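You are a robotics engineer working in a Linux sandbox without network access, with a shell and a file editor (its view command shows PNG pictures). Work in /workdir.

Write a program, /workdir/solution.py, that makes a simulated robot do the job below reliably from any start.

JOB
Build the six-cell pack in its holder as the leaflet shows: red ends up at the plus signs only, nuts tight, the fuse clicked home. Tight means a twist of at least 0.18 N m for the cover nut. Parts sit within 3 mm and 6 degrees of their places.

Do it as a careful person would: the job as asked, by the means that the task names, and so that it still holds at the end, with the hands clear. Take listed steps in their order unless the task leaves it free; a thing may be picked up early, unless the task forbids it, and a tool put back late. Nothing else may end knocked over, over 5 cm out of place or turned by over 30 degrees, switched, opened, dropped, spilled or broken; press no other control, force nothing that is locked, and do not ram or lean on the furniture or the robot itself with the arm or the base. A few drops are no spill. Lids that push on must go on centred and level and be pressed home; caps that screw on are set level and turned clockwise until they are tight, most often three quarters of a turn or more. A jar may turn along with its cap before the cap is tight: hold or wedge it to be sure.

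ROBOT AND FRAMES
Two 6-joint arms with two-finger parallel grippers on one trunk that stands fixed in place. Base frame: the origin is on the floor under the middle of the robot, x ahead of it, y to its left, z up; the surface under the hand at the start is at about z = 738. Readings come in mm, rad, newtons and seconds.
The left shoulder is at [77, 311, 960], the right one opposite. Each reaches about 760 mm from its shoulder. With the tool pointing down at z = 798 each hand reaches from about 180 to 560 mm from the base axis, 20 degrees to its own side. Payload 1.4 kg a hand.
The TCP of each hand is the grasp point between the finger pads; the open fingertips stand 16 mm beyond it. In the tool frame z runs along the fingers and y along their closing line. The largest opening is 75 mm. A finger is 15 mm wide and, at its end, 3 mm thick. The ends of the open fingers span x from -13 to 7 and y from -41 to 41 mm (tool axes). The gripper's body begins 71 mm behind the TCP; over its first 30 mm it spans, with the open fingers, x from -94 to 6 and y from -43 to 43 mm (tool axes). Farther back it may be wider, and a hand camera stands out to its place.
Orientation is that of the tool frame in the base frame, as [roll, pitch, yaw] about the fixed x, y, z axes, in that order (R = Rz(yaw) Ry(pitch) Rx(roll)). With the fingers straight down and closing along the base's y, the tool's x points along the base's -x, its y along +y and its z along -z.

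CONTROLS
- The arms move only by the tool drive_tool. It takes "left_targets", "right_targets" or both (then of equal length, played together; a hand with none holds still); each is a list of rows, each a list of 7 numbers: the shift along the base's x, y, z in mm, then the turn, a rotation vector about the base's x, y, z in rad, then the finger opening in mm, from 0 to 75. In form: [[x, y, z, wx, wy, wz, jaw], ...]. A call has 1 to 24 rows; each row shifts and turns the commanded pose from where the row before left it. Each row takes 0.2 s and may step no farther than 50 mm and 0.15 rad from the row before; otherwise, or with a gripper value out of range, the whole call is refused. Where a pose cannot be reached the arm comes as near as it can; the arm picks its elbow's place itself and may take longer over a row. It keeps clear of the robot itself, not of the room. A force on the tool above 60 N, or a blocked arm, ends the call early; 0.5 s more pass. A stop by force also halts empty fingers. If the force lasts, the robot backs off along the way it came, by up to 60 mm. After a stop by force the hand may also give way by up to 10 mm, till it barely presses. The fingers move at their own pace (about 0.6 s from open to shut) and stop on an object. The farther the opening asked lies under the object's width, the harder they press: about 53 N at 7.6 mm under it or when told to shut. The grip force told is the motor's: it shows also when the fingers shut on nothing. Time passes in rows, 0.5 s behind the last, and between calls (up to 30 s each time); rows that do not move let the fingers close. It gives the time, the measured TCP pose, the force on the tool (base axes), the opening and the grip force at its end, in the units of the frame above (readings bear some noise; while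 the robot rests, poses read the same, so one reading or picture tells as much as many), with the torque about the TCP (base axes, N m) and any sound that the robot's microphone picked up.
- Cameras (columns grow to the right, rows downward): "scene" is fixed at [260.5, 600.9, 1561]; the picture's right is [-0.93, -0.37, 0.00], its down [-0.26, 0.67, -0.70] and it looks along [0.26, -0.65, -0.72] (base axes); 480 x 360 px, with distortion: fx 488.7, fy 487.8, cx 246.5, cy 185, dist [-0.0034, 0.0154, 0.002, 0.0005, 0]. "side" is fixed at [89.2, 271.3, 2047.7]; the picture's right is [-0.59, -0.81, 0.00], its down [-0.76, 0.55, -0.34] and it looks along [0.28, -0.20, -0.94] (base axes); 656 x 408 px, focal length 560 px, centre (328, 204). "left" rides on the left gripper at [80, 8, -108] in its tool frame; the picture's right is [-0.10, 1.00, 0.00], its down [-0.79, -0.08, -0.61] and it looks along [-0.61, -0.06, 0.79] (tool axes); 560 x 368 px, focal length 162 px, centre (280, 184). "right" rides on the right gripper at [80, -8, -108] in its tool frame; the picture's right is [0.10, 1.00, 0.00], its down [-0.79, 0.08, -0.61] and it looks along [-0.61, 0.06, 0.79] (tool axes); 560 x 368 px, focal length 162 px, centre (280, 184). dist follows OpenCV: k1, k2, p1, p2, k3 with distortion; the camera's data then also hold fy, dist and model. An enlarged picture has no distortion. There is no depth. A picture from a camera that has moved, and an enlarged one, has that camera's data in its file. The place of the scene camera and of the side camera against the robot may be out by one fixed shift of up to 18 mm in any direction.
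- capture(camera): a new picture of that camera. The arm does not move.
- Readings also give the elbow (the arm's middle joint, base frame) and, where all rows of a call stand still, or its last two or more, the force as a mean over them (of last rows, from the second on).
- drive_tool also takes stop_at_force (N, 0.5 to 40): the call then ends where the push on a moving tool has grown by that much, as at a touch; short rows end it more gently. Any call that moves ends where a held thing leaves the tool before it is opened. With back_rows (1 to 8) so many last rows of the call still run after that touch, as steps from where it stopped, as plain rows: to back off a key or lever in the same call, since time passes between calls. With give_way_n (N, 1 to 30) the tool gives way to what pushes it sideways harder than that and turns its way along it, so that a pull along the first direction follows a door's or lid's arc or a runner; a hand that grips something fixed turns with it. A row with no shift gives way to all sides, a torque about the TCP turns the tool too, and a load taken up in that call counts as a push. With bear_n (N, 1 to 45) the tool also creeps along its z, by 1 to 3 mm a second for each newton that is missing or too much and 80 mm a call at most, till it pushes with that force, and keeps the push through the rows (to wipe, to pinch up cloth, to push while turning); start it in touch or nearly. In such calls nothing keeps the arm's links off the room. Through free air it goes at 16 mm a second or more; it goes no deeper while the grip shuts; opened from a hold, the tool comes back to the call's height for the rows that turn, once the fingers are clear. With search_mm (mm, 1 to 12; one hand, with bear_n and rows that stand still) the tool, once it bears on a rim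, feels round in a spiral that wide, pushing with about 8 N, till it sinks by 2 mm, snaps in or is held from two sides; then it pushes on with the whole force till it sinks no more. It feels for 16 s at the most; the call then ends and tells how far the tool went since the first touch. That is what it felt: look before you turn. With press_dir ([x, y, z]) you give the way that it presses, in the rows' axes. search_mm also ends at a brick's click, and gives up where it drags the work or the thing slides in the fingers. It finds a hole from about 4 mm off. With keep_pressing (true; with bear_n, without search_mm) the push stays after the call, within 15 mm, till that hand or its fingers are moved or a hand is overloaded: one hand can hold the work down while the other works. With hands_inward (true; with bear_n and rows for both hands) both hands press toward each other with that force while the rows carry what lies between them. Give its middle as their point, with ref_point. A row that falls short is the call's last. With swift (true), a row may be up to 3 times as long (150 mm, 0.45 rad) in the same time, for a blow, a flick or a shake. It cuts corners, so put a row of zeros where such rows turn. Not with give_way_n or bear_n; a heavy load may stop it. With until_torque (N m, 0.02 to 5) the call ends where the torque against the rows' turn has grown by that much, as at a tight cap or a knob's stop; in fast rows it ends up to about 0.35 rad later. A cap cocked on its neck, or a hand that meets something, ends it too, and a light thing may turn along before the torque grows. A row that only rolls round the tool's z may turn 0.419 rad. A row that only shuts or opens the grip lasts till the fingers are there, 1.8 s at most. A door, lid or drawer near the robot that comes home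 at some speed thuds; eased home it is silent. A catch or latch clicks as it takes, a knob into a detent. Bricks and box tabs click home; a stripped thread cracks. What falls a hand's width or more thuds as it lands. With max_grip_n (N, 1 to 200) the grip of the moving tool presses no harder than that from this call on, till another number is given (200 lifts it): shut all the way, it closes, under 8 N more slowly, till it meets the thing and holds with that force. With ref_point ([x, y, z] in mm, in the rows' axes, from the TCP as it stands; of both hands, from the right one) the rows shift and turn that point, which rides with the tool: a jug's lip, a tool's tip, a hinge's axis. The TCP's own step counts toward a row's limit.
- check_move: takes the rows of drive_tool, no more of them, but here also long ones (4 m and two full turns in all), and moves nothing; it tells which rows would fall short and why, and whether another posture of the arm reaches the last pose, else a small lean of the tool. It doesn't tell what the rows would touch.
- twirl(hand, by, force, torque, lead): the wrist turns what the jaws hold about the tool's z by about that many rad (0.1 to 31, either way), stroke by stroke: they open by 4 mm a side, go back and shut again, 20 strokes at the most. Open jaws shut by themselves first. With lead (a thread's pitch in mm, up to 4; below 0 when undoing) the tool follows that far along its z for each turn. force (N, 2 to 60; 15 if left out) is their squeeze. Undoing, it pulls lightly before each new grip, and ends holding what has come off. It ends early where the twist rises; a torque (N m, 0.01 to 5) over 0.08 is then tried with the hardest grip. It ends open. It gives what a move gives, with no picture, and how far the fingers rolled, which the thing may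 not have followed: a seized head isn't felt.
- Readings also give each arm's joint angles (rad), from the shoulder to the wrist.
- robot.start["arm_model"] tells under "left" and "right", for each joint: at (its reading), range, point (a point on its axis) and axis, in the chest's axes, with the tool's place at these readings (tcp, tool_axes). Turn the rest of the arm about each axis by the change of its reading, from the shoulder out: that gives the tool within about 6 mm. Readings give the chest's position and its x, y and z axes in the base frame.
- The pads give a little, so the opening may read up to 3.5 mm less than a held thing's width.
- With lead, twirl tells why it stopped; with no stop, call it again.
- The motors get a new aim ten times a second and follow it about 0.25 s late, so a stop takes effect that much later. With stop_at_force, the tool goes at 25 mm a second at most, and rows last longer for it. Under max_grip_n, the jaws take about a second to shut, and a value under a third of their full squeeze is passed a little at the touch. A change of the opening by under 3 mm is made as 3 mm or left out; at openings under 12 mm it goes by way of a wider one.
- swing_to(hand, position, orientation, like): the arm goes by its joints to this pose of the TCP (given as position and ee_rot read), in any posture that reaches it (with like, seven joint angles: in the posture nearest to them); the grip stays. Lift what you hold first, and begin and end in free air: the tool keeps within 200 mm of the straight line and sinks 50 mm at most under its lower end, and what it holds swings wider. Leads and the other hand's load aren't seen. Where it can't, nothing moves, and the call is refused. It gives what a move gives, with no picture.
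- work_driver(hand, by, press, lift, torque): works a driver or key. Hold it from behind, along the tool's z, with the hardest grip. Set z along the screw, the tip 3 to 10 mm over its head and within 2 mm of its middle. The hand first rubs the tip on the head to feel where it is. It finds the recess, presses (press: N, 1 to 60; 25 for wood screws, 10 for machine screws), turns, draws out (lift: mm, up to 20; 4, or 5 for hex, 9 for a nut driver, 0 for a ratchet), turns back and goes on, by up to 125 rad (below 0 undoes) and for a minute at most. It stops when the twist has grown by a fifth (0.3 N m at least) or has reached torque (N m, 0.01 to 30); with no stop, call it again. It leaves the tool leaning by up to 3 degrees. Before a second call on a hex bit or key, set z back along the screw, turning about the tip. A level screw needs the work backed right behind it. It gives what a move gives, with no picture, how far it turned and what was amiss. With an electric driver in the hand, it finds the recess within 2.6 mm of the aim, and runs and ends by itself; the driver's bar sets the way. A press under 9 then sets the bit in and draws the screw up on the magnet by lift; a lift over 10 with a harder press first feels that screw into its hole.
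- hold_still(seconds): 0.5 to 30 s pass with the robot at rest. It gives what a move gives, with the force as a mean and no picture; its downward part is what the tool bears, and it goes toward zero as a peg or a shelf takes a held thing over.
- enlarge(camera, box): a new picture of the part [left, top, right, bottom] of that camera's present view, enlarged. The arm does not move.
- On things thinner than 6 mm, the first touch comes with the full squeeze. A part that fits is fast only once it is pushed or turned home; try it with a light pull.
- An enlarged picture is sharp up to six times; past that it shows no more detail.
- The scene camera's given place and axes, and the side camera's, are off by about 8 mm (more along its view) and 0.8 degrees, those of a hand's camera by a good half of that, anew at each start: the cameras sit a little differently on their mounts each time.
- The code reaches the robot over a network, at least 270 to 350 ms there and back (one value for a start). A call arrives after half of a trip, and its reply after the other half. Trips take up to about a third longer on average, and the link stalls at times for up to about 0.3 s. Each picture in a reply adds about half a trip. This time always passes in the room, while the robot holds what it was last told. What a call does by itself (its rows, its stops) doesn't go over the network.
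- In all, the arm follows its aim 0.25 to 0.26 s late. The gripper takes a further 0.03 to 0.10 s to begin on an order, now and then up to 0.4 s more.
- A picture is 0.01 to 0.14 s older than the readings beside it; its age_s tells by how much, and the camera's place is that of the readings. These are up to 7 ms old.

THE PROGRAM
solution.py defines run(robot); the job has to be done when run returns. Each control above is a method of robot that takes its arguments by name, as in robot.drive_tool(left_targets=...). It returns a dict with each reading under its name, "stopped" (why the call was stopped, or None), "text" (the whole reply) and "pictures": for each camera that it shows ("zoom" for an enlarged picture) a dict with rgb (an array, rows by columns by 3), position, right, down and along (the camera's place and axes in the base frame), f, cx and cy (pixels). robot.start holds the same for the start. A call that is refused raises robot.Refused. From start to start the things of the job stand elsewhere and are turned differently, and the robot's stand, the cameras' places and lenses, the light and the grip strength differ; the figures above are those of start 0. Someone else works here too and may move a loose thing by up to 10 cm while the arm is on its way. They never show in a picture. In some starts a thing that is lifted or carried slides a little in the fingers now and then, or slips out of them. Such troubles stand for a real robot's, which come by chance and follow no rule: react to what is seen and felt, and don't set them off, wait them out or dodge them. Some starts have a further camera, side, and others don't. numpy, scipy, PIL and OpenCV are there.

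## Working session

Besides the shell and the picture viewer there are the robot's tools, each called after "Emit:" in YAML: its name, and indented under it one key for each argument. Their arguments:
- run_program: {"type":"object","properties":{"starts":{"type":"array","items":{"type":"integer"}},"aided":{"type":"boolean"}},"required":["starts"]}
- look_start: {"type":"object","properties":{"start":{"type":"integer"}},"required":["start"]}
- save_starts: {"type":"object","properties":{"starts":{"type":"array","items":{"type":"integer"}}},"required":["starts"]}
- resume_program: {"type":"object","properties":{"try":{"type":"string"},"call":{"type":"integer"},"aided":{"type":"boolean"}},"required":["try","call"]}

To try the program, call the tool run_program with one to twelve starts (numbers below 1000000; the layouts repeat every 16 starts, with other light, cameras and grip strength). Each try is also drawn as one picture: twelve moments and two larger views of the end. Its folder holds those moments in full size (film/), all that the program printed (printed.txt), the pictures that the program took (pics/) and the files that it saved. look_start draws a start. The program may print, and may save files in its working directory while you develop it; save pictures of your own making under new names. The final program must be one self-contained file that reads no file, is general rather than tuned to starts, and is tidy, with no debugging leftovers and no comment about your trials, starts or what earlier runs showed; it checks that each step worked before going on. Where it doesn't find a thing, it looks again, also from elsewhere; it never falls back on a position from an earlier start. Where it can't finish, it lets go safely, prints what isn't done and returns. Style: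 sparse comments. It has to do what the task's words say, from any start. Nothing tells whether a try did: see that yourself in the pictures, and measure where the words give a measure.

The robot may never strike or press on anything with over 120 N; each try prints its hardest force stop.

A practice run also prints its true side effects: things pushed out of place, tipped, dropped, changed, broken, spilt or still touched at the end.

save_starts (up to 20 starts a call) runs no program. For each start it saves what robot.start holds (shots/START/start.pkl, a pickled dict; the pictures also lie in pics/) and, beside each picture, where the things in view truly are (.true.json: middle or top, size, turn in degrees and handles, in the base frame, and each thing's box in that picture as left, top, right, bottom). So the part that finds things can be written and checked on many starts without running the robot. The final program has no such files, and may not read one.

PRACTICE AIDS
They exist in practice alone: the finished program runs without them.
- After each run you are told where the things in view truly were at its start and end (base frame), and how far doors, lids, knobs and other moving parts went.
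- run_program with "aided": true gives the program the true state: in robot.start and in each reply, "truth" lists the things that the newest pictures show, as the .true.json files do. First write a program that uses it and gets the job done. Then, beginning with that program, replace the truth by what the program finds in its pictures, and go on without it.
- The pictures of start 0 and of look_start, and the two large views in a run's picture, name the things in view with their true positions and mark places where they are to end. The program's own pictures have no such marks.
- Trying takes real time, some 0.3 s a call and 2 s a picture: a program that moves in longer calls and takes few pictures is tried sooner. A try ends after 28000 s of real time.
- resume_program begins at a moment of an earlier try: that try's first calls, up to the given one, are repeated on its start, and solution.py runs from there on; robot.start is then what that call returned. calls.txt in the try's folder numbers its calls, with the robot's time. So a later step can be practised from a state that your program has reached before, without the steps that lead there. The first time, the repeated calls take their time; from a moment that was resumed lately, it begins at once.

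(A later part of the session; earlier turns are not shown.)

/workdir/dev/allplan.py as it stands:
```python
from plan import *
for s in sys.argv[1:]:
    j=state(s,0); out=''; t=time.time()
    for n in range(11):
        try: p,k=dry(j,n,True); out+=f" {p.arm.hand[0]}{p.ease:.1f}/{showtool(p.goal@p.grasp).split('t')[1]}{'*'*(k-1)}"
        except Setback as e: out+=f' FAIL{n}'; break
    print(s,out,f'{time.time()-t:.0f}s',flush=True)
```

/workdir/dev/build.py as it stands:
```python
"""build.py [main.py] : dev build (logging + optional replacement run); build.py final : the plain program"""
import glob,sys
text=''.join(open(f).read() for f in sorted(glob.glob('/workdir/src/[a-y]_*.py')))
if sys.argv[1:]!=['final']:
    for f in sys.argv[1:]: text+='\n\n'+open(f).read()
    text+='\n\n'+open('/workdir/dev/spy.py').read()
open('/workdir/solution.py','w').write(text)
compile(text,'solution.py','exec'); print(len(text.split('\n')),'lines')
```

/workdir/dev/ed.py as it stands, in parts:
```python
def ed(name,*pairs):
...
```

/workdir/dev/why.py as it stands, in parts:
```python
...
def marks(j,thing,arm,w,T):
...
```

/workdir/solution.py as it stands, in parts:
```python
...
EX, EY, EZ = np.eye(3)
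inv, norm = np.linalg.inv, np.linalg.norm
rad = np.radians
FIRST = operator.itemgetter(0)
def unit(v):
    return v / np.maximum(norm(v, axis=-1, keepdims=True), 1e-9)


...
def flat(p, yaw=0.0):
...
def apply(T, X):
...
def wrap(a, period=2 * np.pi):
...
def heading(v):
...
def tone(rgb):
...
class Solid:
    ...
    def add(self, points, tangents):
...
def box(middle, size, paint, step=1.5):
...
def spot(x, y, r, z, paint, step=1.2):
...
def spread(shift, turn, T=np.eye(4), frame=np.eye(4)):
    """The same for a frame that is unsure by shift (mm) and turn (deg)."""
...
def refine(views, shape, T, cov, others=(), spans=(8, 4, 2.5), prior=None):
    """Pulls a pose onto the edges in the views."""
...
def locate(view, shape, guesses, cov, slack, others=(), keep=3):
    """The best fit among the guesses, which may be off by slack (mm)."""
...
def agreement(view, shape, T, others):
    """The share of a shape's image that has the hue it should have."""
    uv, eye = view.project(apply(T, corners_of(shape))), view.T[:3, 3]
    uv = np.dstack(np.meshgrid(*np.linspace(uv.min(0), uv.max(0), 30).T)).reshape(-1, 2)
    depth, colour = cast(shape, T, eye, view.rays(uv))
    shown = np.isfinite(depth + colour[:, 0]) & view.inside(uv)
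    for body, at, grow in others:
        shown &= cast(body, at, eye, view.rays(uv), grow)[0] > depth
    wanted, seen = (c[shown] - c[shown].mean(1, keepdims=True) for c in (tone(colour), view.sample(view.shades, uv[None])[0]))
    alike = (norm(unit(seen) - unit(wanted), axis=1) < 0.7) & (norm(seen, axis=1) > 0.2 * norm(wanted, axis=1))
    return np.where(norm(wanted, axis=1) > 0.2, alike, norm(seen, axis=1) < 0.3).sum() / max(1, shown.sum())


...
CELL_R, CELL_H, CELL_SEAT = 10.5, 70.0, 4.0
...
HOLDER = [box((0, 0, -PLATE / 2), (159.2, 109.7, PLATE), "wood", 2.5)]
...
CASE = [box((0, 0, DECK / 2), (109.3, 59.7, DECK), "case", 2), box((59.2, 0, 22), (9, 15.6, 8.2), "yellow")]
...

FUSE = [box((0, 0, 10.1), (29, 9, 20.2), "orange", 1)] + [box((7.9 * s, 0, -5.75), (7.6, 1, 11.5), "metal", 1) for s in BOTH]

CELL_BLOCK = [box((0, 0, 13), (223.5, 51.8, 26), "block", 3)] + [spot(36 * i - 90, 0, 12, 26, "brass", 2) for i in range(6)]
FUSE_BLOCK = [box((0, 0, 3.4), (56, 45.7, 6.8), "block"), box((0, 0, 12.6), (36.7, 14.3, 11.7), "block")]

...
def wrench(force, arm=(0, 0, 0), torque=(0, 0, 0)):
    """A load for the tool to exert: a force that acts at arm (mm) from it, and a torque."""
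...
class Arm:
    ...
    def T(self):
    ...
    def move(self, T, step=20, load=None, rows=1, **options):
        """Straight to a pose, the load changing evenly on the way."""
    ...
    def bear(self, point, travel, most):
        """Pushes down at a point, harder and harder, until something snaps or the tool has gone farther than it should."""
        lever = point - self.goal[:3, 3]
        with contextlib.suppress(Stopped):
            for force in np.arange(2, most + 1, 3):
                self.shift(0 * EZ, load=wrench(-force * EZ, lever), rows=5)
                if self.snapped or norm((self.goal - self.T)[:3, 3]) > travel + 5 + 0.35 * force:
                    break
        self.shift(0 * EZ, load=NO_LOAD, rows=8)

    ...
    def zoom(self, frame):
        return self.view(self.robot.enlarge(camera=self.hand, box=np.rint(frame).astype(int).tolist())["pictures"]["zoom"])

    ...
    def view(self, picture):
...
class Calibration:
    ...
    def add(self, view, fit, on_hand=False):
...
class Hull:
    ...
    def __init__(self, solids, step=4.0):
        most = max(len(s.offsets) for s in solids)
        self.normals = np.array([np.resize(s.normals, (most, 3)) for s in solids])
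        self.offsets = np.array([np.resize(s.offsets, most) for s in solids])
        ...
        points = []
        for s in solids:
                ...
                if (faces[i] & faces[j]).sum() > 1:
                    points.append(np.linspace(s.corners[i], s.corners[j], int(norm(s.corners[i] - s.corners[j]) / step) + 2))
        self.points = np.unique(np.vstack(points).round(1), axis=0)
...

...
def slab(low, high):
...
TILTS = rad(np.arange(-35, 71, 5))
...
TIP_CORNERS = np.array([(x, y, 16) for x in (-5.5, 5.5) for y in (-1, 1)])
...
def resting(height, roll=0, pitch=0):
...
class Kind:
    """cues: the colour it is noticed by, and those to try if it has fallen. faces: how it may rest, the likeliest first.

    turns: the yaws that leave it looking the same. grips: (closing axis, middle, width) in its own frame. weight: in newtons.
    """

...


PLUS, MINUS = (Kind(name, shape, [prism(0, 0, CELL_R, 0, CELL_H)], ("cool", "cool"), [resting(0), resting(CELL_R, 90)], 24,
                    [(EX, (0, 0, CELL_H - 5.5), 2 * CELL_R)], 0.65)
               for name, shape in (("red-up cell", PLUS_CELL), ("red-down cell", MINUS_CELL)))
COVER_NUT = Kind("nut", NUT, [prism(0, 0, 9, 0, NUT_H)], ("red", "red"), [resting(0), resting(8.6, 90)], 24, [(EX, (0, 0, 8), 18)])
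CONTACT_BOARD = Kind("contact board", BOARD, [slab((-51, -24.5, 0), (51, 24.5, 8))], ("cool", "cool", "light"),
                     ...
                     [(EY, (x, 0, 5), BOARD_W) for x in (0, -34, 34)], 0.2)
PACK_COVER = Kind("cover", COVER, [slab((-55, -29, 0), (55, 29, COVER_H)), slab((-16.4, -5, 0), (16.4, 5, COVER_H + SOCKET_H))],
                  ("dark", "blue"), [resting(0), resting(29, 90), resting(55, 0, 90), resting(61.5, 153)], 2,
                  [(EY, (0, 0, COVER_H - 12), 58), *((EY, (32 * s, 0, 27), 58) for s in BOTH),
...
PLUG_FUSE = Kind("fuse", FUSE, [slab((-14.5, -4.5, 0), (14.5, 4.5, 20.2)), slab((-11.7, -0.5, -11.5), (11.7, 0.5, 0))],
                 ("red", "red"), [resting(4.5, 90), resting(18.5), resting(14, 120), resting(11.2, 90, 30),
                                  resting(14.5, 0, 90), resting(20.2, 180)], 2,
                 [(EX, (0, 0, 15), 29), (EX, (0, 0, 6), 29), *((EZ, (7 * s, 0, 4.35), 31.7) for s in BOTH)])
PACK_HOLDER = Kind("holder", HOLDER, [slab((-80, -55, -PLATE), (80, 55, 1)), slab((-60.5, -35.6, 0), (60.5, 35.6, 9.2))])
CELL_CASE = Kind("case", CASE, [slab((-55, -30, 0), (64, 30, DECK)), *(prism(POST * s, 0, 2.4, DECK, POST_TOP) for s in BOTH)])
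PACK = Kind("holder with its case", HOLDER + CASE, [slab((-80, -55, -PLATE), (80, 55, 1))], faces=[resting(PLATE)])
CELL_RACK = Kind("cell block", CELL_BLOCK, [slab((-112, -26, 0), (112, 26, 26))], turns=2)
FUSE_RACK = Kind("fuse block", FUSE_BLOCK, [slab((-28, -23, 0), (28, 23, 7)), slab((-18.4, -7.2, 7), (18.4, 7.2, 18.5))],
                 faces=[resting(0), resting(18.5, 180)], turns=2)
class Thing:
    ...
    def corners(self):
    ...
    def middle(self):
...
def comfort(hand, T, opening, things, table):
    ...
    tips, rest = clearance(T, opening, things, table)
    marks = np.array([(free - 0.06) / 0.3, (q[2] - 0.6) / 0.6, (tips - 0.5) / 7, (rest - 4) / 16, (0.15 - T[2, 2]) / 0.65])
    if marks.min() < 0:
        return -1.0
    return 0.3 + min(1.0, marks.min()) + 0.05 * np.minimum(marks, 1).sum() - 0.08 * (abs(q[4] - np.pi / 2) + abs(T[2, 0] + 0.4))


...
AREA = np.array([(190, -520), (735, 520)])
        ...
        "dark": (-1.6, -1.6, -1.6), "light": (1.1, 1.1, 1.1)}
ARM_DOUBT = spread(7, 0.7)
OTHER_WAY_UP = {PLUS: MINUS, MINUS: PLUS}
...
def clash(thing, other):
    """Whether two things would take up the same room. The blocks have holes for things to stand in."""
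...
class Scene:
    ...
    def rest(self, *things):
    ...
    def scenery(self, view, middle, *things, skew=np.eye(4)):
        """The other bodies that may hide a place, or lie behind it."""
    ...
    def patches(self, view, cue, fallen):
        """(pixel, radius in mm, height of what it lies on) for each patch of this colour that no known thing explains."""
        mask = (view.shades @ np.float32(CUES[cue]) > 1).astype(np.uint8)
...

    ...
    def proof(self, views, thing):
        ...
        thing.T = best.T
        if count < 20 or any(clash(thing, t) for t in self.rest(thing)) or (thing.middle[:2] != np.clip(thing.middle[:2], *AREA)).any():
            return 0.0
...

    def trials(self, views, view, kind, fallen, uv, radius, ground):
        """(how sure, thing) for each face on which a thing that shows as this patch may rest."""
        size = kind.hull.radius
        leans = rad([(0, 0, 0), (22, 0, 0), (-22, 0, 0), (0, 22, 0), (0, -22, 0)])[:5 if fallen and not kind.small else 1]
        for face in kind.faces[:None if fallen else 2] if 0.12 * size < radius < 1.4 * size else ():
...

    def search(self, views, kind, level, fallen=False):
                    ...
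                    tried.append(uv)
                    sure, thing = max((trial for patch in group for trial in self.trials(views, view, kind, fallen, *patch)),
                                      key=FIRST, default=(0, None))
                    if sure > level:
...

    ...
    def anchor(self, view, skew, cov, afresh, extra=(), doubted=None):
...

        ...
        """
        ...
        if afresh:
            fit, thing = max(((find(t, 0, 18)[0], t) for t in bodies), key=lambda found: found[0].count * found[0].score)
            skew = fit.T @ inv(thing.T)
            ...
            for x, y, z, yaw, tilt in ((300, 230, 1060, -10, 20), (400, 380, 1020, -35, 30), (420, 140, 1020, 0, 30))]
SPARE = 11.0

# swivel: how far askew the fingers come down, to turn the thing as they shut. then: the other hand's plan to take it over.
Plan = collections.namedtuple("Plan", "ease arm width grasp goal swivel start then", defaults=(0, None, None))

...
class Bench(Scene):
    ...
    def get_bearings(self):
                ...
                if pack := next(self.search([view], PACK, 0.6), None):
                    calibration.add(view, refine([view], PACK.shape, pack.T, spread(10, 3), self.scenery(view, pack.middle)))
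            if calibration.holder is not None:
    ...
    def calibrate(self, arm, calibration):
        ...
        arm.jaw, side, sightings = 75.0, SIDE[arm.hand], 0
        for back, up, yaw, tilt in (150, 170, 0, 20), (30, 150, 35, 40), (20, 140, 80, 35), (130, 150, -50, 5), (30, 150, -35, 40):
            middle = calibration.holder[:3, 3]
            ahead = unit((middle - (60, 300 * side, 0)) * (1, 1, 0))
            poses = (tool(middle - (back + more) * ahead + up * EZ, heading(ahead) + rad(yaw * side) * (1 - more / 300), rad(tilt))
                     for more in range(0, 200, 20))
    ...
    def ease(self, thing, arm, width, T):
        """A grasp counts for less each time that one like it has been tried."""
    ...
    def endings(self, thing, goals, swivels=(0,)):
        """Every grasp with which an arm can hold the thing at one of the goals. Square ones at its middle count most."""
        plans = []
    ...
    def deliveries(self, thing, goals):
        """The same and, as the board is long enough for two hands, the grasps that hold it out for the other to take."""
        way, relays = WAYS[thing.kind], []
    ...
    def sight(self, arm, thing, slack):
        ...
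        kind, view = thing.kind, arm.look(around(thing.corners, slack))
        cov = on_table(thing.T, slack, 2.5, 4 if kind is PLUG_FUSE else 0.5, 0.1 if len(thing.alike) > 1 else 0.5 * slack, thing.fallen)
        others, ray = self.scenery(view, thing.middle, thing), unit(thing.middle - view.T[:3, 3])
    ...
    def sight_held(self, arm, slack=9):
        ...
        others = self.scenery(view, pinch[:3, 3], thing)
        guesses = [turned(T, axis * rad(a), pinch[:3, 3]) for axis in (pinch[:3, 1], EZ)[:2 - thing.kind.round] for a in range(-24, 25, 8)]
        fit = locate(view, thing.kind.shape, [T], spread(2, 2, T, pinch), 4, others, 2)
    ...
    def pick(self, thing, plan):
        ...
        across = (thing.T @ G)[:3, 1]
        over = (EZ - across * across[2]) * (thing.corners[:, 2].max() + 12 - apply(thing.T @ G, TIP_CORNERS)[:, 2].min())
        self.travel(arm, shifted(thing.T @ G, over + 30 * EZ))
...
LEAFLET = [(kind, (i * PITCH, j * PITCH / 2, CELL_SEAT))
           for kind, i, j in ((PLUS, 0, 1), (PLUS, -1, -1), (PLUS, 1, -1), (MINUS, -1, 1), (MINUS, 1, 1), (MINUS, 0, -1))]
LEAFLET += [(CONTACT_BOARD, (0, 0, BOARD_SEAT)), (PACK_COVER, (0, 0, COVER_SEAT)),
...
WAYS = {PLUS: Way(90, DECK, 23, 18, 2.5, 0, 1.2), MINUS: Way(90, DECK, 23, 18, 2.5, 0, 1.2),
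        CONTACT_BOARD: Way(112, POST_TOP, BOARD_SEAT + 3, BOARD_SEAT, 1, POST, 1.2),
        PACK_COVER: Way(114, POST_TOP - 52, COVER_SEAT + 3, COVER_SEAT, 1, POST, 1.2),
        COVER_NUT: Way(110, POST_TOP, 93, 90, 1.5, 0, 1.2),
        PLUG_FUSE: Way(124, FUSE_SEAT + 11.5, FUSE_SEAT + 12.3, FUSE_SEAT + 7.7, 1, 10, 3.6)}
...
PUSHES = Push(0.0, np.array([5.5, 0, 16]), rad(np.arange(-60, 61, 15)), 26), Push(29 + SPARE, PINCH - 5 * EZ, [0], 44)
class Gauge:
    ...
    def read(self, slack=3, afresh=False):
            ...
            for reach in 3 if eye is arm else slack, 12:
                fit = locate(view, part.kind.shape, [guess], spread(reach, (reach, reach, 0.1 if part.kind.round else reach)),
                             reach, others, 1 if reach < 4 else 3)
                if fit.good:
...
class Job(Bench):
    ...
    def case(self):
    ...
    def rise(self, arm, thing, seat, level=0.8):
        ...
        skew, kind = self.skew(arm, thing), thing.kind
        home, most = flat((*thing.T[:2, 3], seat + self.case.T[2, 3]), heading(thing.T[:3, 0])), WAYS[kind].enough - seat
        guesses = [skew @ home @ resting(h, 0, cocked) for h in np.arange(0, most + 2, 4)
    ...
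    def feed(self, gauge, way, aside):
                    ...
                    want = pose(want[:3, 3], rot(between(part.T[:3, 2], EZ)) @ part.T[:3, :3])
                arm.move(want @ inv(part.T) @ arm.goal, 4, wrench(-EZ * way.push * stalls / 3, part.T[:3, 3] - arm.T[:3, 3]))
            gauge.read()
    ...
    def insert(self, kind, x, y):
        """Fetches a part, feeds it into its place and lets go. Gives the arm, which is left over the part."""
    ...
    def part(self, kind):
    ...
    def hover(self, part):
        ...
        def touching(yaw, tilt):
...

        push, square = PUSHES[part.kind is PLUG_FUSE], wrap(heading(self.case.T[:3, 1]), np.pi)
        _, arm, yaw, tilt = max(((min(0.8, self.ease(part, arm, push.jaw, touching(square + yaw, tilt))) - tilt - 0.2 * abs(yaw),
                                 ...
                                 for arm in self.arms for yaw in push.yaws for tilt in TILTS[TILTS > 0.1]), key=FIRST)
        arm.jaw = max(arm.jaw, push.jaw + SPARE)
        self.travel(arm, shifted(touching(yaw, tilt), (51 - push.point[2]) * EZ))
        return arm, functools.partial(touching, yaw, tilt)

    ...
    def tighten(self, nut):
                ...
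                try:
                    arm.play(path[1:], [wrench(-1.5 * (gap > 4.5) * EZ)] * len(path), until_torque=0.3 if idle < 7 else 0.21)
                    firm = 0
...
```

```bash
cd /workdir && cp -r src /tmp/src_pre && python - <<'EOF'
import sys; sys.path.insert(0,'/workdir/dev')
from ed import ed
def br(a,b,n): return a+' '+b, a+'\n'+' '*n+b
ed('b',*br('keepdims=True)','for c in (tone(colour)',20))
ed('c','"orange", 1)] + [box(','"orange", 1)]\nFUSE += [box(','"block", 3)] + [spot(','"block", 3)]\nCELL_BLOCK += [spot(')
ed('d','until something snaps or the tool has gone farther than it should.','until something snaps or the tool has gone too far.',
'''        return self.view(self.robot.enlarge(camera=self.hand, box=np.rint(frame).astype(int).tolist())["pictures"]["zoom"])''',
'''        reply = self.robot.enlarge(camera=self.hand, box=np.rint(frame).astype(int).tolist())
        return self.view(reply["pictures"]["zoom"])''')
ed('e','''                    points.append(np.linspace(s.corners[i], s.corners[j], int(norm(s.corners[i] - s.corners[j]) / step) + 2))''',
'''                    a, b = s.corners[i], s.corners[j]
                    points.append(np.linspace(a, b, int(norm(a - b) / step) + 2))''',
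'''    """cues: the colour it is noticed by, and those to try if it has fallen. faces: how it may rest, the likeliest first.

    turns: the yaws that leave it looking the same. grips: (closing axis, middle, width) in its own frame. weight: in newtons.
''','''    """A sort of thing.

    cues: the colour it is noticed by, and those to try if it has fallen. faces: how it may rest, the likeliest first.
    turns: the yaws that leave it looking the same. grips: (closing axis, middle, width) in its own frame. weight: in N.
''',
'''[resting(0), resting(CELL_R, 90)], 24,
                    [(EX''','''[resting(0), resting(CELL_R, 90)],
                    24, [(EX''',
*br('resting(8.6, 90)], 24,','[(EX, (0, 0, 8)',17),
'''COVER, [slab((-55, -29, 0)''','''COVER,
                  [slab((-55, -29, 0)''',
*br('Kind("holder", HOLDER,','[slab',19),*br('Kind("case", CASE,','[slab',17),*br('Kind("fuse block", FUSE_BLOCK,','[slab',17),
*br('(rest - 4) / 16,','(0.15',22),
'''    return 0.3 + min(1.0, marks.min()) + 0.05 * np.minimum(marks, 1).sum() - 0.08 * (abs(q[4] - np.pi / 2) + abs(T[2, 0] + 0.4))''',
'''    strain = abs(q[4] - np.pi / 2) + abs(T[2, 0] + 0.4)
    return 0.3 + min(1.0, marks.min()) + 0.05 * np.minimum(marks, 1).sum() - 0.08 * strain''')
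ed('f','for each patch of this colour that no known thing explains.','for each unexplained patch of this colour.',
'''        if count < 20 or any(clash(thing, t) for t in self.rest(thing)) or (thing.middle[:2] != np.clip(thing.middle[:2], *AREA)).any():''',
'''        outside = (thing.middle[:2] != np.clip(thing.middle[:2], *AREA)).any()
        if count < 20 or outside or any(clash(thing, t) for t in self.rest(thing)):''',
'''        leans = rad([(0, 0, 0), (22, 0, 0), (-22, 0, 0), (0, 22, 0), (0, -22, 0)])[:5 if fallen and not kind.small else 1]''',
'''        leans = LEANS if fallen and not kind.small else LEANS[:1]''',
'ARM_DOUBT = spread','LEANS = rad([(0, 0, 0), (22, 0, 0), (-22, 0, 0), (0, 22, 0), (0, -22, 0)])\nARM_DOUBT = spread',
'''                    sure, thing = max((trial for patch in group for trial in self.trials(views, view, kind, fallen, *patch)),
                                      key=FIRST, default=(0, None))''',
'''                    trials = (trial for patch in group for trial in self.trials(views, view, kind, fallen, *patch))
                    sure, thing = max(trials, key=FIRST, default=(0, None))''',
*br('for t in bodies),','key=lambda found',29))
ed('g','as they shut. then:','as they shut.\n# then:',
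'Every grasp with which an arm can hold the thing at one of the goals. Square ones at its middle count most.','Every grasp that can hold the thing at one of the goals. Square ones at its middle count most.',
'The same and, as the board is long enough for two hands, the grasps that hold it out for the other to take.','The same and, as the board has room for two hands, the grasps that hold it out for the other to take.',
'''                    calibration.add(view, refine([view], PACK.shape, pack.T, spread(10, 3), self.scenery(view, pack.middle)))''',
'''                    others = self.scenery(view, pack.middle)
                    calibration.add(view, refine([view], PACK.shape, pack.T, spread(10, 3), others))''',
'in (150, 170, 0, 20), (30, 150, 35, 40), (20, 140, 80, 35), (130, 150, -50, 5), (30, 150, -35, 40):','in CLOSE_LOOKS:',
'SPARE = 11.0','CLOSE_LOOKS = (150, 170, 0, 20), (30, 150, 35, 40), (20, 140, 80, 35), (130, 150, -50, 5), (30, 150, -35, 40)\nSPARE = 11.0',
*br('ahead + up * EZ,','heading(ahead)',26),
*br('4 if kind is PLUG_FUSE else 0.5,','0.1 if len',23),
*br('pinch[:3, 3])','for axis in (pinch',19),
'''        over = (EZ - across * across[2]) * (thing.corners[:, 2].max() + 12 - apply(thing.T @ G, TIP_CORNERS)[:, 2].min())''',
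'''        depth = thing.corners[:, 2].max() - apply(thing.T @ G, TIP_CORNERS)[:, 2].min()
        over = (EZ - across * across[2]) * (depth + 12)''')
ed('h',*br('(PLUS, 1, -1),','(MINUS, -1, 1)',30),
'''                fit = locate(view, part.kind.shape, [guess], spread(reach, (reach, reach, 0.1 if part.kind.round else reach)),
                             reach, others, 1 if reach < 4 else 3)''',
'''                doubt = spread(reach, (reach, reach, 0.1 if part.kind.round else reach))
                fit = locate(view, part.kind.shape, [guess], doubt, reach, others, 1 if reach < 4 else 3)''',
'''        home, most = flat((*thing.T[:2, 3], seat + self.case.T[2, 3]), heading(thing.T[:3, 0])), WAYS[kind].enough - seat''',
'''        home = flat((*thing.T[:2, 3], seat + self.case.T[2, 3]), heading(thing.T[:3, 0]))
        most = WAYS[kind].enough - seat''',
'''                arm.move(want @ inv(part.T) @ arm.goal, 4, wrench(-EZ * way.push * stalls / 3, part.T[:3, 3] - arm.T[:3, 3]))''',
'''                urge = wrench(-EZ * way.push * stalls / 3, part.T[:3, 3] - arm.T[:3, 3])
                arm.move(want @ inv(part.T) @ arm.goal, 4, urge)''',
('''        push, square = PUSHES[part.kind is PLUG_FUSE]''','''        arm.jaw = max(arm.jaw, push.jaw + SPARE)'''),
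'''        def merit(arm, yaw, tilt):
            return min(0.8, self.ease(part, arm, push.jaw, touching(square + yaw, tilt))) - tilt - 0.2 * abs(yaw)

        push, square = PUSHES[part.kind is PLUG_FUSE], wrap(heading(self.case.T[:3, 1]), np.pi)
        arm, yaw, tilt = max(itertools.product(self.arms, push.yaws, TILTS[TILTS > 0.1]), key=lambda way: merit(*way))
''',
'functools.partial(touching, yaw, tilt)','functools.partial(touching, square + yaw, tilt)',
*br('* len(path),','until_torque=0.3',29))
EOF
python dev/build.py final; awk 'length>120' solution.py; sed -n '/def hover/,/def press/p' solution.py; cat dev/ed.py | head -20
```

```text
1762 lines
            takings += [plan._replace(grasp=kind.turns[1] @ plan.grasp, goal=plan.goal @ kind.turns[1]) for plan in takings]
    def hover(self, part):
        """Brings a hand over a part in the pack. Gives the arm and the pose at which it would touch or grip its top."""
        def touching(yaw, tilt):
            return tool((*part.middle[:2], part.corners[:, 2].max()), yaw, tilt) @ pose(-push.point)

        def merit(arm, yaw, tilt):
            return min(0.8, self.ease(part, arm, push.jaw, touching(square + yaw, tilt))) - tilt - 0.2 * abs(yaw)

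        push, square = PUSHES[part.kind is PLUG_FUSE], wrap(heading(self.case.T[:3, 1]), np.pi)
        arm, yaw, tilt = max(itertools.product(self.arms, push.yaws, TILTS[TILTS > 0.1]), key=lambda way: merit(*way))
        arm.jaw = max(arm.jaw, push.jaw + SPARE)
        self.travel(arm, shifted(touching(yaw, tilt), (51 - push.point[2]) * EZ))
        return arm, functools.partial(touching, square + yaw, tilt)

    def press(self, part, seat):
def ed(name,*pairs):
    import glob
    f=glob.glob(f'/workdir/src/{name}_*.py')[0] if len(name)==1 else '/workdir/'+name; s=open(f).read()
    for a,b in zip(pairs[::2],pairs[1::2]):
        if isinstance(a,tuple):
            i=s.index(a[0]); j=s.index(a[1],i+1) if a[1] else len(s); s=s[:i]+b+s[j:]
        else:
            assert s.count(a)==1,(s.count(a),a); s=s.replace(a,b)
    open(f,'w').write(s)
```

```bash
cd /workdir && python - <<'EOF'
import sys; sys.path.insert(0,'/workdir/dev')
from ed import ed
ed('g','''            takings += [plan._replace(grasp=kind.turns[1] @ plan.grasp, goal=plan.goal @ kind.turns[1]) for plan in takings]''',
'''            takings += [p._replace(grasp=kind.turns[1] @ p.grasp, goal=p.goal @ kind.turns[1]) for p in takings]''')
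EOF
python dev/build.py final; cp -r src src_039; md5sum solution.py; (python dev/allplan.py 8 | cut -c1-140 & python dev/det2.py 2>&1 | tail -2 | cut -c1-200; wait); sed -n 9p out/p1.txt
```

```text
1762 lines
d41779d0785f694a4259030c1d1fb698  solution.py
      ~~~~~~~~^^^
IndexError: list index out of range
8  r2.1/45 l1.8/50 l1.9/50 l1.3/45 l1.3/50 l1.3/45 l0.8/70** r1.2/60 r1.8/35 r1.3/45 r1.6/65* 16s
8  r2.1/45 l1.8/50 l1.9/50 l1.3/45 l1.3/50 l1.3/45 l0.8/70** r1.2/60 r1.8/35 r1.3/45 r1.6/65* 19s
```

Emit:
run_program:
  starts: [100,101,102,104,105,106,107,109,110,113,114,115]

```text
start 100: the program ran to its end; ended at 1398 s after 751 calls; force stops 0; side effects: none; picture: runs/039_start100/film.png
truly, at the start (base frame, mm): round cell middle [354.0, 223.0, 772.0], turned -7.0 degrees; round cell middle [468.0, 292.0, 778.0], turned -175.0 degrees; round cell middle [329.0, 300.0, 747.0], turned 100.0 degrees; round cell middle [540.0, 299.0, 778.0], turned -175.0 degrees; round cell middle [517.0, 359.0, 772.0], turned 93.0 degrees; round cell middle [576.0, 302.0, 778.0], turned -175.0 degrees; contact board middle [346.0, -27.0, 741.0], turned 73.0 degrees; pack cover middle [630.0, 134.0, 770.0], turned 37.0 degrees; cover nut middle [480.0, -53.0, 743.0], turned -138.0 degrees; cover nut middle [520.0, -144.0, 743.0], turned 17.0 degrees; plug-in fuse middle [330.0, 88.0, 741.0], turned 51.0 degrees; fuse block middle [415.0, 196.0, 746.0], turned -85.0 degrees; cell block middle [486.0, 293.0, 750.0], turned 5.0 degrees; cell case middle [507.0, 75.0, 794.0], turned -85.0 degrees
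truly, at the end (base frame, mm): round cell middle [518.0, 81.0, 785.0], turned -15.0 degrees; round cell middle [494.0, 79.0, 785.0], turned 140.0 degrees; round cell middle [497.0, 54.0, 785.0], turned -153.0 degrees; round cell middle [521.0, 57.0, 785.0], turned 141.0 degrees; round cell middle [492.0, 103.0, 785.0], turned -5.0 degrees; round cell middle [516.0, 105.0, 785.0], turned 141.0 degrees; contact board middle [507.0, 80.0, 824.0], turned -84.0 degrees; pack cover middle [507.0, 80.0, 809.0], turned 96.0 degrees; cover nut middle [502.0, 125.0, 836.0], turned 100.0 degrees; cover nut middle [511.0, 34.0, 836.0], turned 51.0 degrees; plug-in fuse middle [507.0, 80.0, 848.0], turned 96.0 degrees; cell block middle [485.0, 293.0, 750.0], turned 5.0 degrees; fuse block middle [415.0, 196.0, 746.0], turned -85.0 degrees; cell case middle [507.0, 75.0, 794.0], turned -84.0 degrees
The pack is built.

start 101: the program ran to its end; ended at 1297 s after 728 calls; force stops 0; side effects: none; picture: runs/039_start101/film.png
truly, at the start (base frame, mm): 
truly, at the end (base frame, mm): 
The pack is built.

start 102: the program ran to its end; ended at 1269 s after 699 calls; force stops 0; side effects: none; picture: runs/039_start102/film.png
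truly, at the start (base frame, mm): 
truly, at the end (base frame, mm): 
The pack is built.

start 104: the program ran to its end; ended at 1505 s after 868 calls; force stops 0; side effects: none; picture: runs/039_start104/film.png
truly, at the start (base frame, mm): round cell middle [438.0, 266.0, 777.0], turned -130.0 degrees; round cell middle [561.0, 208.0, 783.0], turned -179.0 degrees; round cell middle [543.0, 297.0, 777.0], turned 48.0 degrees; round cell middle [633.0, 209.0, 783.0], turned -179.0 degrees; round cell middle [443.0, 108.0, 777.0], turned 21.0 degrees; round cell middle [669.0, 210.0, 783.0], turned -179.0 degrees; contact board middle [421.0, -33.0, 746.0], turned 87.0 degrees; pack cover middle [469.0, -314.0, 776.0], turned -115.0 degrees; cover nut middle [628.0, -126.0, 748.0], turned 27.0 degrees; cover nut middle [526.0, -184.0, 748.0], turned 72.0 degrees; plug-in fuse middle [485.0, -30.0, 747.0], turned 28.0 degrees
truly, at the end (base frame, mm): round cell middle [577.0, 6.0, 790.0], turned -114.0 degrees; round cell middle [601.0, 7.0, 790.0], turned 149.0 degrees; round cell middle [577.0, -42.0, 790.0], turned 56.0 degrees; round cell middle [602.0, -42.0, 790.0], turned 149.0 degrees; round cell middle [601.0, -18.0, 790.0], turned -7.0 degrees; round cell middle [577.0, -18.0, 790.0], turned 149.0 degrees; contact board middle [590.0, -19.0, 829.0], turned -89.0 degrees; pack cover middle [589.0, -17.0, 815.0], turned -89.0 degrees; cover nut middle [588.0, 28.0, 842.0], turned -38.0 degrees; cover nut middle [591.0, -64.0, 842.0], turned 2.0 degrees; plug-in fuse middle [589.0, -17.0, 853.0], turned 91.0 degrees; cell block middle [575.0, 209.0, 755.0], turned 1.0 degrees; fuse block middle [507.0, 105.0, 751.0], turned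 -89.0 degrees
red-up cell: stopped in row 5 (left hand): the held thing left the tool; the commanded pose is now the measured one
nut: the nut is not as it was seen
The pack is built.

start 105: the program ran to its end; ended at 2177 s after 1296 calls; force stops 0; side effects: none; picture: runs/039_start105/film.png
truly, at the start (base frame, mm): round cell middle [470.0, 75.0, 773.0], turned 178.0 degrees; round cell middle [541.0, 72.0, 773.0], turned 178.0 degrees; round cell middle [409.0, 112.0, 767.0], turned 104.0 degrees; round cell middle [613.0, 70.0, 773.0], turned 178.0 degrees; round cell middle [550.0, 138.0, 767.0], turned -98.0 degrees; round cell middle [649.0, 68.0, 773.0], turned 178.0 degrees; contact board middle [358.0, -176.0, 736.0], turned 173.0 degrees; pack cover middle [663.0, -62.0, 765.0], turned 131.0 degrees; cover nut middle [584.0, -272.0, 738.0], turned -161.0 degrees; cover nut middle [547.0, -358.0, 738.0], turned 167.0 degrees; plug-in fuse middle [344.0, -59.0, 736.0], turned -110.0 degrees; fuse block middle [480.0, -4.0, 741.0], turned -95.0 degrees; cell block middle [559.0, 72.0, 745.0], turned -2.0 degrees; cell case middle [548.0, -140.0, 789.0], turned -95.0 degrees
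truly, at the end (base frame, mm): round cell middle [538.0, -110.0, 780.0], turned -140.0 degrees; round cell middle [563.0, -112.0, 780.0], turned 176.0 degrees; round cell middle [561.0, -137.0, 780.0], turned 82.0 degrees; round cell middle [560.0, -161.0, 780.0], turned 162.0 degrees; round cell middle [535.0, -159.0, 780.0], turned -137.0 degrees; round cell middle [537.0, -134.0, 780.0], turned 143.0 degrees; contact board middle [550.0, -136.0, 819.0], turned -95.0 degrees; pack cover middle [550.0, -135.0, 804.0], turned -95.0 degrees; cover nut middle [553.0, -90.0, 832.0], turned -170.0 degrees; cover nut middle [545.0, -182.0, 832.0], turned 145.0 degrees; plug-in fuse middle [548.0, -162.0, 849.0], turned -88.0 degrees; cell case middle [549.0, -140.0, 789.0], turned -95.0 degrees; video antenna middle [568.0, 685.0, 775.0], turned -95.0 degrees
nut: the nut is not as it was seen
fuse: the fuse does not go home
fuse: the fuse does not go home
fuse: the fuse does not go home
fuse: the fuse is not in its place
fuse: no hand can take the fuse as it lies
fuse: no hand can take the fuse as it lies
fuse: no hand can take the fuse as it lies
fuse: no hand can take the fuse as it lies
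Stopping: the fuse could not be fitted.
Not done: fuse

start 106: the program ran to its end; ended at 1528 s after 835 calls; force stops 0; side effects: none; picture: runs/039_start106/film.png
truly, at the start (base frame, mm): round cell middle [385.0, 91.0, 780.0], turned 112.0 degrees; round cell middle [505.0, 286.0, 786.0], turned 178.0 degrees; round cell middle [319.0, 215.0, 780.0], turned 152.0 degrees; round cell middle [577.0, 284.0, 786.0], turned 178.0 degrees; round cell middle [609.0, 188.0, 780.0], turned -144.0 degrees; round cell middle [613.0, 283.0, 786.0], turned 178.0 degrees; contact board middle [669.0, -171.0, 749.0], turned -114.0 degrees; pack cover middle [656.0, 15.0, 779.0], turned 102.0 degrees; cover nut middle [478.0, -148.0, 751.0], turned 77.0 degrees; cover nut middle [547.0, -250.0, 751.0], turned -80.0 degrees; plug-in fuse middle [446.0, 76.0, 754.0], turned 143.0 degrees; fuse block middle [440.0, 198.0, 754.0], turned -92.0 degrees; cell block middle [523.0, 286.0, 758.0], turned -2.0 degrees; cell case middle [517.0, 66.0, 802.0], turned -92.0 degrees
truly, at the end (base frame, mm): round cell middle [529.0, 71.0, 793.0], turned 101.0 degrees; round cell middle [528.0, 47.0, 793.0], turned 133.0 degrees; round cell middle [506.0, 96.0, 793.0], turned 136.0 degrees; round cell middle [530.0, 96.0, 793.0], turned 132.0 degrees; round cell middle [504.0, 47.0, 793.0], turned 142.0 degrees; round cell middle [504.0, 72.0, 793.0], turned 164.0 degrees; contact board middle [517.0, 71.0, 832.0], turned -91.0 degrees; pack cover middle [517.0, 72.0, 818.0], turned 89.0 degrees; cover nut middle [516.0, 25.0, 845.0], turned 115.0 degrees; cover nut middle [518.0, 117.0, 845.0], turned -76.0 degrees; plug-in fuse middle [517.0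, 72.0, 856.0], turned 88.0 degrees; fuse block middle [440.0, 198.0, 754.0], turned -92.0 degrees; cell block middle [522.0, 286.0, 758.0], turned -2.0 degrees
red-down cell: stopped in row 5 (left hand): the held thing left the tool; the commanded pose is now the measured one
The pack is built.

start 107: the program ran to its end; ended at 1538 s after 852 calls; force stops 0; side effects: none; picture: runs/039_start107/film.png
truly, at the start (base frame, mm): round cell middle [300.0, 87.0, 770.0], turned -2.0 degrees; round cell middle [516.0, 109.0, 776.0], turned 180.0 degrees; round cell middle [534.0, 211.0, 770.0], turned 4.0 degrees; round cell middle [588.0, 109.0, 776.0], turned 180.0 degrees; round cell middle [632.0, -38.0, 770.0], turned 175.0 degrees; round cell middle [624.0, 108.0, 776.0], turned 180.0 degrees; contact board middle [362.0, -155.0, 739.0], turned -56.0 degrees; pack cover middle [618.0, -136.0, 768.0], turned -96.0 degrees; cover nut middle [418.0, -256.0, 741.0], turned 55.0 degrees; cover nut middle [455.0, -352.0, 741.0], turned 65.0 degrees; plug-in fuse middle [541.0, 39.0, 739.0], turned 0.0 degrees; cell case middle [509.0, -101.0, 792.0], turned -93.0 degrees; fuse block middle [436.0, 32.0, 744.0], turned -93.0 degrees; video antenna middle [501.0, 724.0, 778.0], turned -93.0 degrees; cell block middle [534.0, 109.0, 748.0], turned 0.0 degrees
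truly, at the end (base frame, mm): round cell middle [522.0, -96.0, 783.0], turned -37.0 degrees; round cell middle [523.0, -72.0, 783.0], turned 176.0 degrees; round cell middle [499.0, -71.0, 783.0], turned 30.0 degrees; round cell middle [521.0, -121.0, 783.0], turned 143.0 degrees; round cell middle [496.0, -120.0, 783.0], turned 155.0 degrees; round cell middle [497.0, -95.0, 783.0], turned 144.0 degrees; contact board middle [510.0, -96.0, 822.0], turned -93.0 degrees; pack cover middle [510.0, -96.0, 807.0], turned -93.0 degrees; cover nut middle [507.0, -142.0, 834.0], turned 65.0 degrees; cover nut middle [512.0, -50.0, 834.0], turned 87.0 degrees; plug-in fuse middle [510.0, -96.0, 846.0], turned 87.0 degrees; video antenna middle [501.0, 724.0, 778.0], turned -93.0 degrees; cell case middle [509.0, -101.0, 792.0], turned -94.0 degrees; cell block middle [529.0, 110.0, 748.0], turned 0.0 degrees
cover: the cover is not in its place
nut: the nut is not in its place
nut: the right arm fell short
nut: the right arm fell short
The pack is built.

start 109: the program ran to its end; ended at 1403 s after 790 calls; force stops 0; side effects: none; picture: runs/039_start109/film.png
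truly, at the start (base frame, mm): round cell middle [388.0, 366.0, 771.0], turned 166.0 degrees; round cell middle [457.0, 349.0, 771.0], turned 166.0 degrees; round cell middle [331.0, 167.0, 765.0], turned -85.0 degrees; round cell middle [527.0, 331.0, 771.0], turned 166.0 degrees; round cell middle [539.0, 232.0, 765.0], turned 9.0 degrees; round cell middle [562.0, 323.0, 771.0], turned 166.0 degrees; contact board middle [469.0, -233.0, 734.0], turned 30.0 degrees; pack cover middle [631.0, 66.0, 764.0], turned 117.0 degrees; cover nut middle [479.0, -97.0, 736.0], turned 63.0 degrees; cover nut middle [610.0, -145.0, 736.0], turned -160.0 degrees; plug-in fuse middle [451.0, 86.0, 741.0], turned 50.0 degrees; cell case middle [515.0, 78.0, 787.0], turned -85.0 degrees; fuse block middle [424.0, 200.0, 739.0], turned -85.0 degrees; cell block middle [475.0, 344.0, 743.0], turned -14.0 degrees
truly, at the end (base frame, mm): round cell middle [500.0, 107.0, 778.0], turned -164.0 degrees; round cell middle [529.0, 61.0, 778.0], turned 126.0 degrees; round cell middle [527.0, 85.0, 778.0], turned -78.0 degrees; round cell middle [502.0, 83.0, 778.0], turned 132.0 degrees; round cell middle [505.0, 58.0, 778.0], turned -61.0 degrees; round cell middle [525.0, 109.0, 778.0], turned 126.0 degrees; contact board middle [516.0, 83.0, 817.0], turned -84.0 degrees; pack cover middle [515.0, 83.0, 803.0], turned 96.0 degrees; cover nut middle [519.0, 38.0, 830.0], turned 17.0 degrees; cover nut middle [511.0, 129.0, 830.0], turned -157.0 degrees; plug-in fuse middle [515.0, 84.0, 841.0], turned 96.0 degrees; cell block middle [474.0, 346.0, 743.0], turned -14.0 degrees; fuse block middle [424.0, 200.0, 739.0], turned -85.0 degrees
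red-down cell: stopped in row 5 (left hand): the held thing left the tool; the commanded pose is now the measured one
contact board: the contact board is not as it was seen
The pack is built.

start 110: the program ran to its end; ended at 1443 s after 819 calls; force stops 0; side effects: none; picture: runs/039_start110/film.png
truly, at the start (base frame, mm): round cell middle [331.0, 293.0, 778.0], turned 117.0 degrees; round cell middle [538.0, 255.0, 784.0], turned -175.0 degrees; round cell middle [381.0, 253.0, 778.0], turned -29.0 degrees; round cell middle [609.0, 261.0, 784.0], turned -175.0 degrees; round cell middle [536.0, 322.0, 778.0], turned -127.0 degrees; round cell middle [645.0, 264.0, 784.0], turned -175.0 degrees; contact board middle [355.0, 135.0, 747.0], turned -143.0 degrees; pack cover middle [670.0, 145.0, 776.0], turned -68.0 degrees; cover nut middle [471.0, -22.0, 749.0], turned 40.0 degrees; cover nut middle [587.0, -203.0, 749.0], turned -144.0 degrees; plug-in fuse middle [387.0, 179.0, 756.0], turned 91.0 degrees; fuse block middle [479.0, 157.0, 752.0], turned -86.0 degrees; cell case middle [569.0, 34.0, 800.0], turned -86.0 degrees; cell block middle [556.0, 257.0, 756.0], turned 5.0 degrees
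truly, at the end (base frame, mm): round cell middle [558.0, 13.0, 791.0], turned 128.0 degrees; round cell middle [583.0, 15.0, 791.0], turned 154.0 degrees; round cell middle [554.0, 62.0, 791.0], turned -31.0 degrees; round cell middle [579.0, 64.0, 791.0], turned 154.0 degrees; round cell middle [581.0, 39.0, 791.0], turned -151.0 degrees; round cell middle [556.0, 37.0, 791.0], turned 173.0 degrees; contact board middle [569.0, 38.0, 830.0], turned -85.0 degrees; pack cover middle [569.0, 39.0, 815.0], turned -85.0 degrees; cover nut middle [572.0, -8.0, 843.0], turned 11.0 degrees; cover nut middle [565.0, 84.0, 843.0], turned -158.0 degrees; plug-in fuse middle [569.0, 39.0, 854.0], turned 95.0 degrees; cell block middle [549.0, 257.0, 756.0], turned 5.0 degrees; fuse block middle [479.0, 157.0, 752.0], turned -86.0 degrees
cover: the cover is not in its place
nut: the nut is not in its place
The pack is built.

start 113: the program ran to its end; ended at 1438 s after 784 calls; force stops 0; side effects: none; picture: runs/039_start113/film.png
truly, at the start (base frame, mm): round cell middle [343.0, 159.0, 780.0], turned -117.0 degrees; round cell middle [495.0, 290.0, 786.0], turned -171.0 degrees; round cell middle [385.0, 183.0, 780.0], turned -81.0 degrees; round cell middle [566.0, 301.0, 786.0], turned -171.0 degrees; round cell middle [683.0, 177.0, 780.0], turned 89.0 degrees; round cell middle [602.0, 307.0, 786.0], turned -171.0 degrees; contact board middle [457.0, -188.0, 749.0], turned 116.0 degrees; pack cover middle [660.0, 14.0, 778.0], turned 104.0 degrees; cover nut middle [482.0, -67.0, 751.0], turned -143.0 degrees; cover nut middle [550.0, -72.0, 751.0], turned 95.0 degrees; plug-in fuse middle [354.0, 63.0, 749.0], turned 25.0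 degrees; cell block middle [513.0, 293.0, 758.0], turned 9.0 degrees; cell case middle [561.0, 51.0, 802.0], turned -85.0 degrees; fuse block middle [470.0, 172.0, 754.0], turned -85.0 degrees
truly, at the end (base frame, mm): round cell middle [573.0, 56.0, 793.0], turned -119.0 degrees; round cell middle [571.0, 81.0, 793.0], turned 154.0 degrees; round cell middle [547.0, 79.0, 793.0], turned -119.0 degrees; round cell middle [548.0, 54.0, 793.0], turned 155.0 degrees; round cell middle [551.0, 29.0, 793.0], turned 85.0 degrees; round cell middle [575.0, 31.0, 793.0], turned 155.0 degrees; contact board middle [561.0, 54.0, 832.0], turned -84.0 degrees; pack cover middle [561.0, 56.0, 817.0], turned 96.0 degrees; cover nut middle [565.0, 9.0, 845.0], turned 129.0 degrees; cover nut middle [556.0, 101.0, 845.0], turned 68.0 degrees; plug-in fuse middle [561.0, 56.0, 856.0], turned 96.0 degrees; cell block middle [511.0, 293.0, 758.0], turned 9.0 degrees; fuse block middle [470.0, 172.0, 754.0], turned -85.0 degrees
The pack is built.

start 114: the program ran to its end; ended at 1356 s after 749 calls; force stops 0; side effects: none; picture: runs/039_start114/film.png
truly, at the start (base frame, mm): round cell middle [329.0, 255.0, 744.0], turned 87.0 degrees; round cell middle [475.0, 244.0, 774.0], turned 169.0 degrees; round cell middle [281.0, 228.0, 768.0], turned -142.0 degrees; round cell middle [546.0, 230.0, 774.0], turned 169.0 degrees; round cell middle [368.0, 343.0, 768.0], turned 79.0 degrees; round cell middle [581.0, 223.0, 774.0], turned 169.0 degrees; contact board middle [383.0, -232.0, 737.0], turned 105.0 degrees; pack cover middle [623.0, -262.0, 767.0], turned -98.0 degrees; cover nut middle [318.0, 36.0, 739.0], turned 7.0 degrees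; cover nut middle [467.0, -119.0, 739.0], turned -180.0 degrees; plug-in fuse middle [259.0, 89.0, 738.0], turned 13.0 degrees; fuse block middle [440.0, 158.0, 742.0], turned -96.0 degrees; cell block middle [493.0, 241.0, 746.0], turned -11.0 degrees; cell case middle [506.0, 21.0, 790.0], turned -96.0 degrees
truly, at the end (base frame, mm): round cell middle [491.0, 3.0, 781.0], turned -88.0 degrees; round cell middle [494.0, 27.0, 781.0], turned 129.0 degrees; round cell middle [497.0, 52.0, 781.0], turned -130.0 degrees; round cell middle [516.0, 0.0, 781.0], turned 129.0 degrees; round cell middle [519.0, 24.0, 781.0], turned 50.0 degrees; round cell middle [521.0, 49.0, 781.0], turned 130.0 degrees; contact board middle [507.0, 25.0, 820.0], turned -96.0 degrees; pack cover middle [507.0, 25.0, 806.0], turned -96.0 degrees; cover nut middle [501.0, -21.0, 833.0], turned 6.0 degrees; cover nut middle [512.0, 71.0, 833.0], turned -177.0 degrees; plug-in fuse middle [506.0, 25.0, 844.0], turned 84.0 degrees; cell block middle [490.0, 241.0, 746.0], turned -11.0 degrees; fuse block middle [440.0, 158.0, 742.0], turned -96.0 degrees
The pack is built.

start 115: the program ran to its end; ended at 1318 s after 760 calls; force stops 0; side effects: none; picture: runs/039_start115/film.png
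truly, at the start (base frame, mm): round cell middle [415.0, 414.0, 765.0], turned -156.0 degrees; round cell middle [524.0, 263.0, 771.0], turned -180.0 degrees; round cell middle [367.0, 138.0, 765.0], turned 40.0 degrees; round cell middle [596.0, 264.0, 771.0], turned -180.0 degrees; round cell middle [632.0, 341.0, 765.0], turned -129.0 degrees; round cell middle [632.0, 264.0, 771.0], turned -180.0 degrees; contact board middle [315.0, -6.0, 734.0], turned -129.0 degrees; pack cover middle [457.0, -262.0, 763.0], turned 76.0 degrees; cover nut middle [446.0, -33.0, 736.0], turned 126.0 degrees; cover nut middle [481.0, -87.0, 736.0], turned 141.0 degrees; plug-in fuse middle [512.0, 191.0, 739.0], turned -29.0 degrees; fuse block middle [483.0, 190.0, 739.0], turned -96.0 degrees; cell block middle [542.0, 264.0, 743.0], turned 0.0 degrees; cell case middle [529.0, 59.0, 787.0], turned -92.0 degrees
truly, at the end (base frame, mm): round cell middle [517.0, 88.0, 778.0], turned -126.0 degrees; round cell middle [541.0, 39.0, 778.0], turned 134.0 degrees; round cell middle [541.0, 63.0, 778.0], turned 40.0 degrees; round cell middle [517.0, 64.0, 778.0], turned 135.0 degrees; round cell middle [516.0, 39.0, 778.0], turned 144.0 degrees; round cell middle [542.0, 88.0, 778.0], turned 134.0 degrees; contact board middle [530.0, 64.0, 817.0], turned -91.0 degrees; pack cover middle [530.0, 64.0, 802.0], turned 89.0 degrees; cover nut middle [528.0, 17.0, 830.0], turned 33.0 degrees; cover nut middle [531.0, 109.0, 830.0], turned 107.0 degrees; plug-in fuse middle [530.0, 63.0, 841.0], turned 89.0 degrees; fuse block middle [480.0, 190.0, 739.0], turned -97.0 degrees; cell block middle [541.0, 264.0, 743.0], turned 0.0 degrees
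The pack is built.
```

```bash
cd /workdir; cd runs/039_start105; ls; ls pics | wc -l; ls pics | tail -2; head -c 600 pics/$(ls pics | grep json | tail -1); sed -n '1,3p;760,762p' calls.txt
```

```text
calls.txt
film
film.png
pics
printed.txt
solution.py
980
998_zoom.json
998_zoom.png
{"position": [455.4, -124.6, 969.5], "right": [0.0215, 0.9982, 0.0559], "down": [0.5852, -0.0579, 0.8089], "along": [0.8106, 0.0152, -0.5854], "f": 962.8, "cx": 291.9, "cy": 312.1, "age_s": 0.118}1 2.3 s drive_tool
2 4.6 s drive_tool
3 4.9 s enlarge
760 1359.5 s enlarge
761 1360.0 s enlarge
762 1361.4 s drive_tool
```

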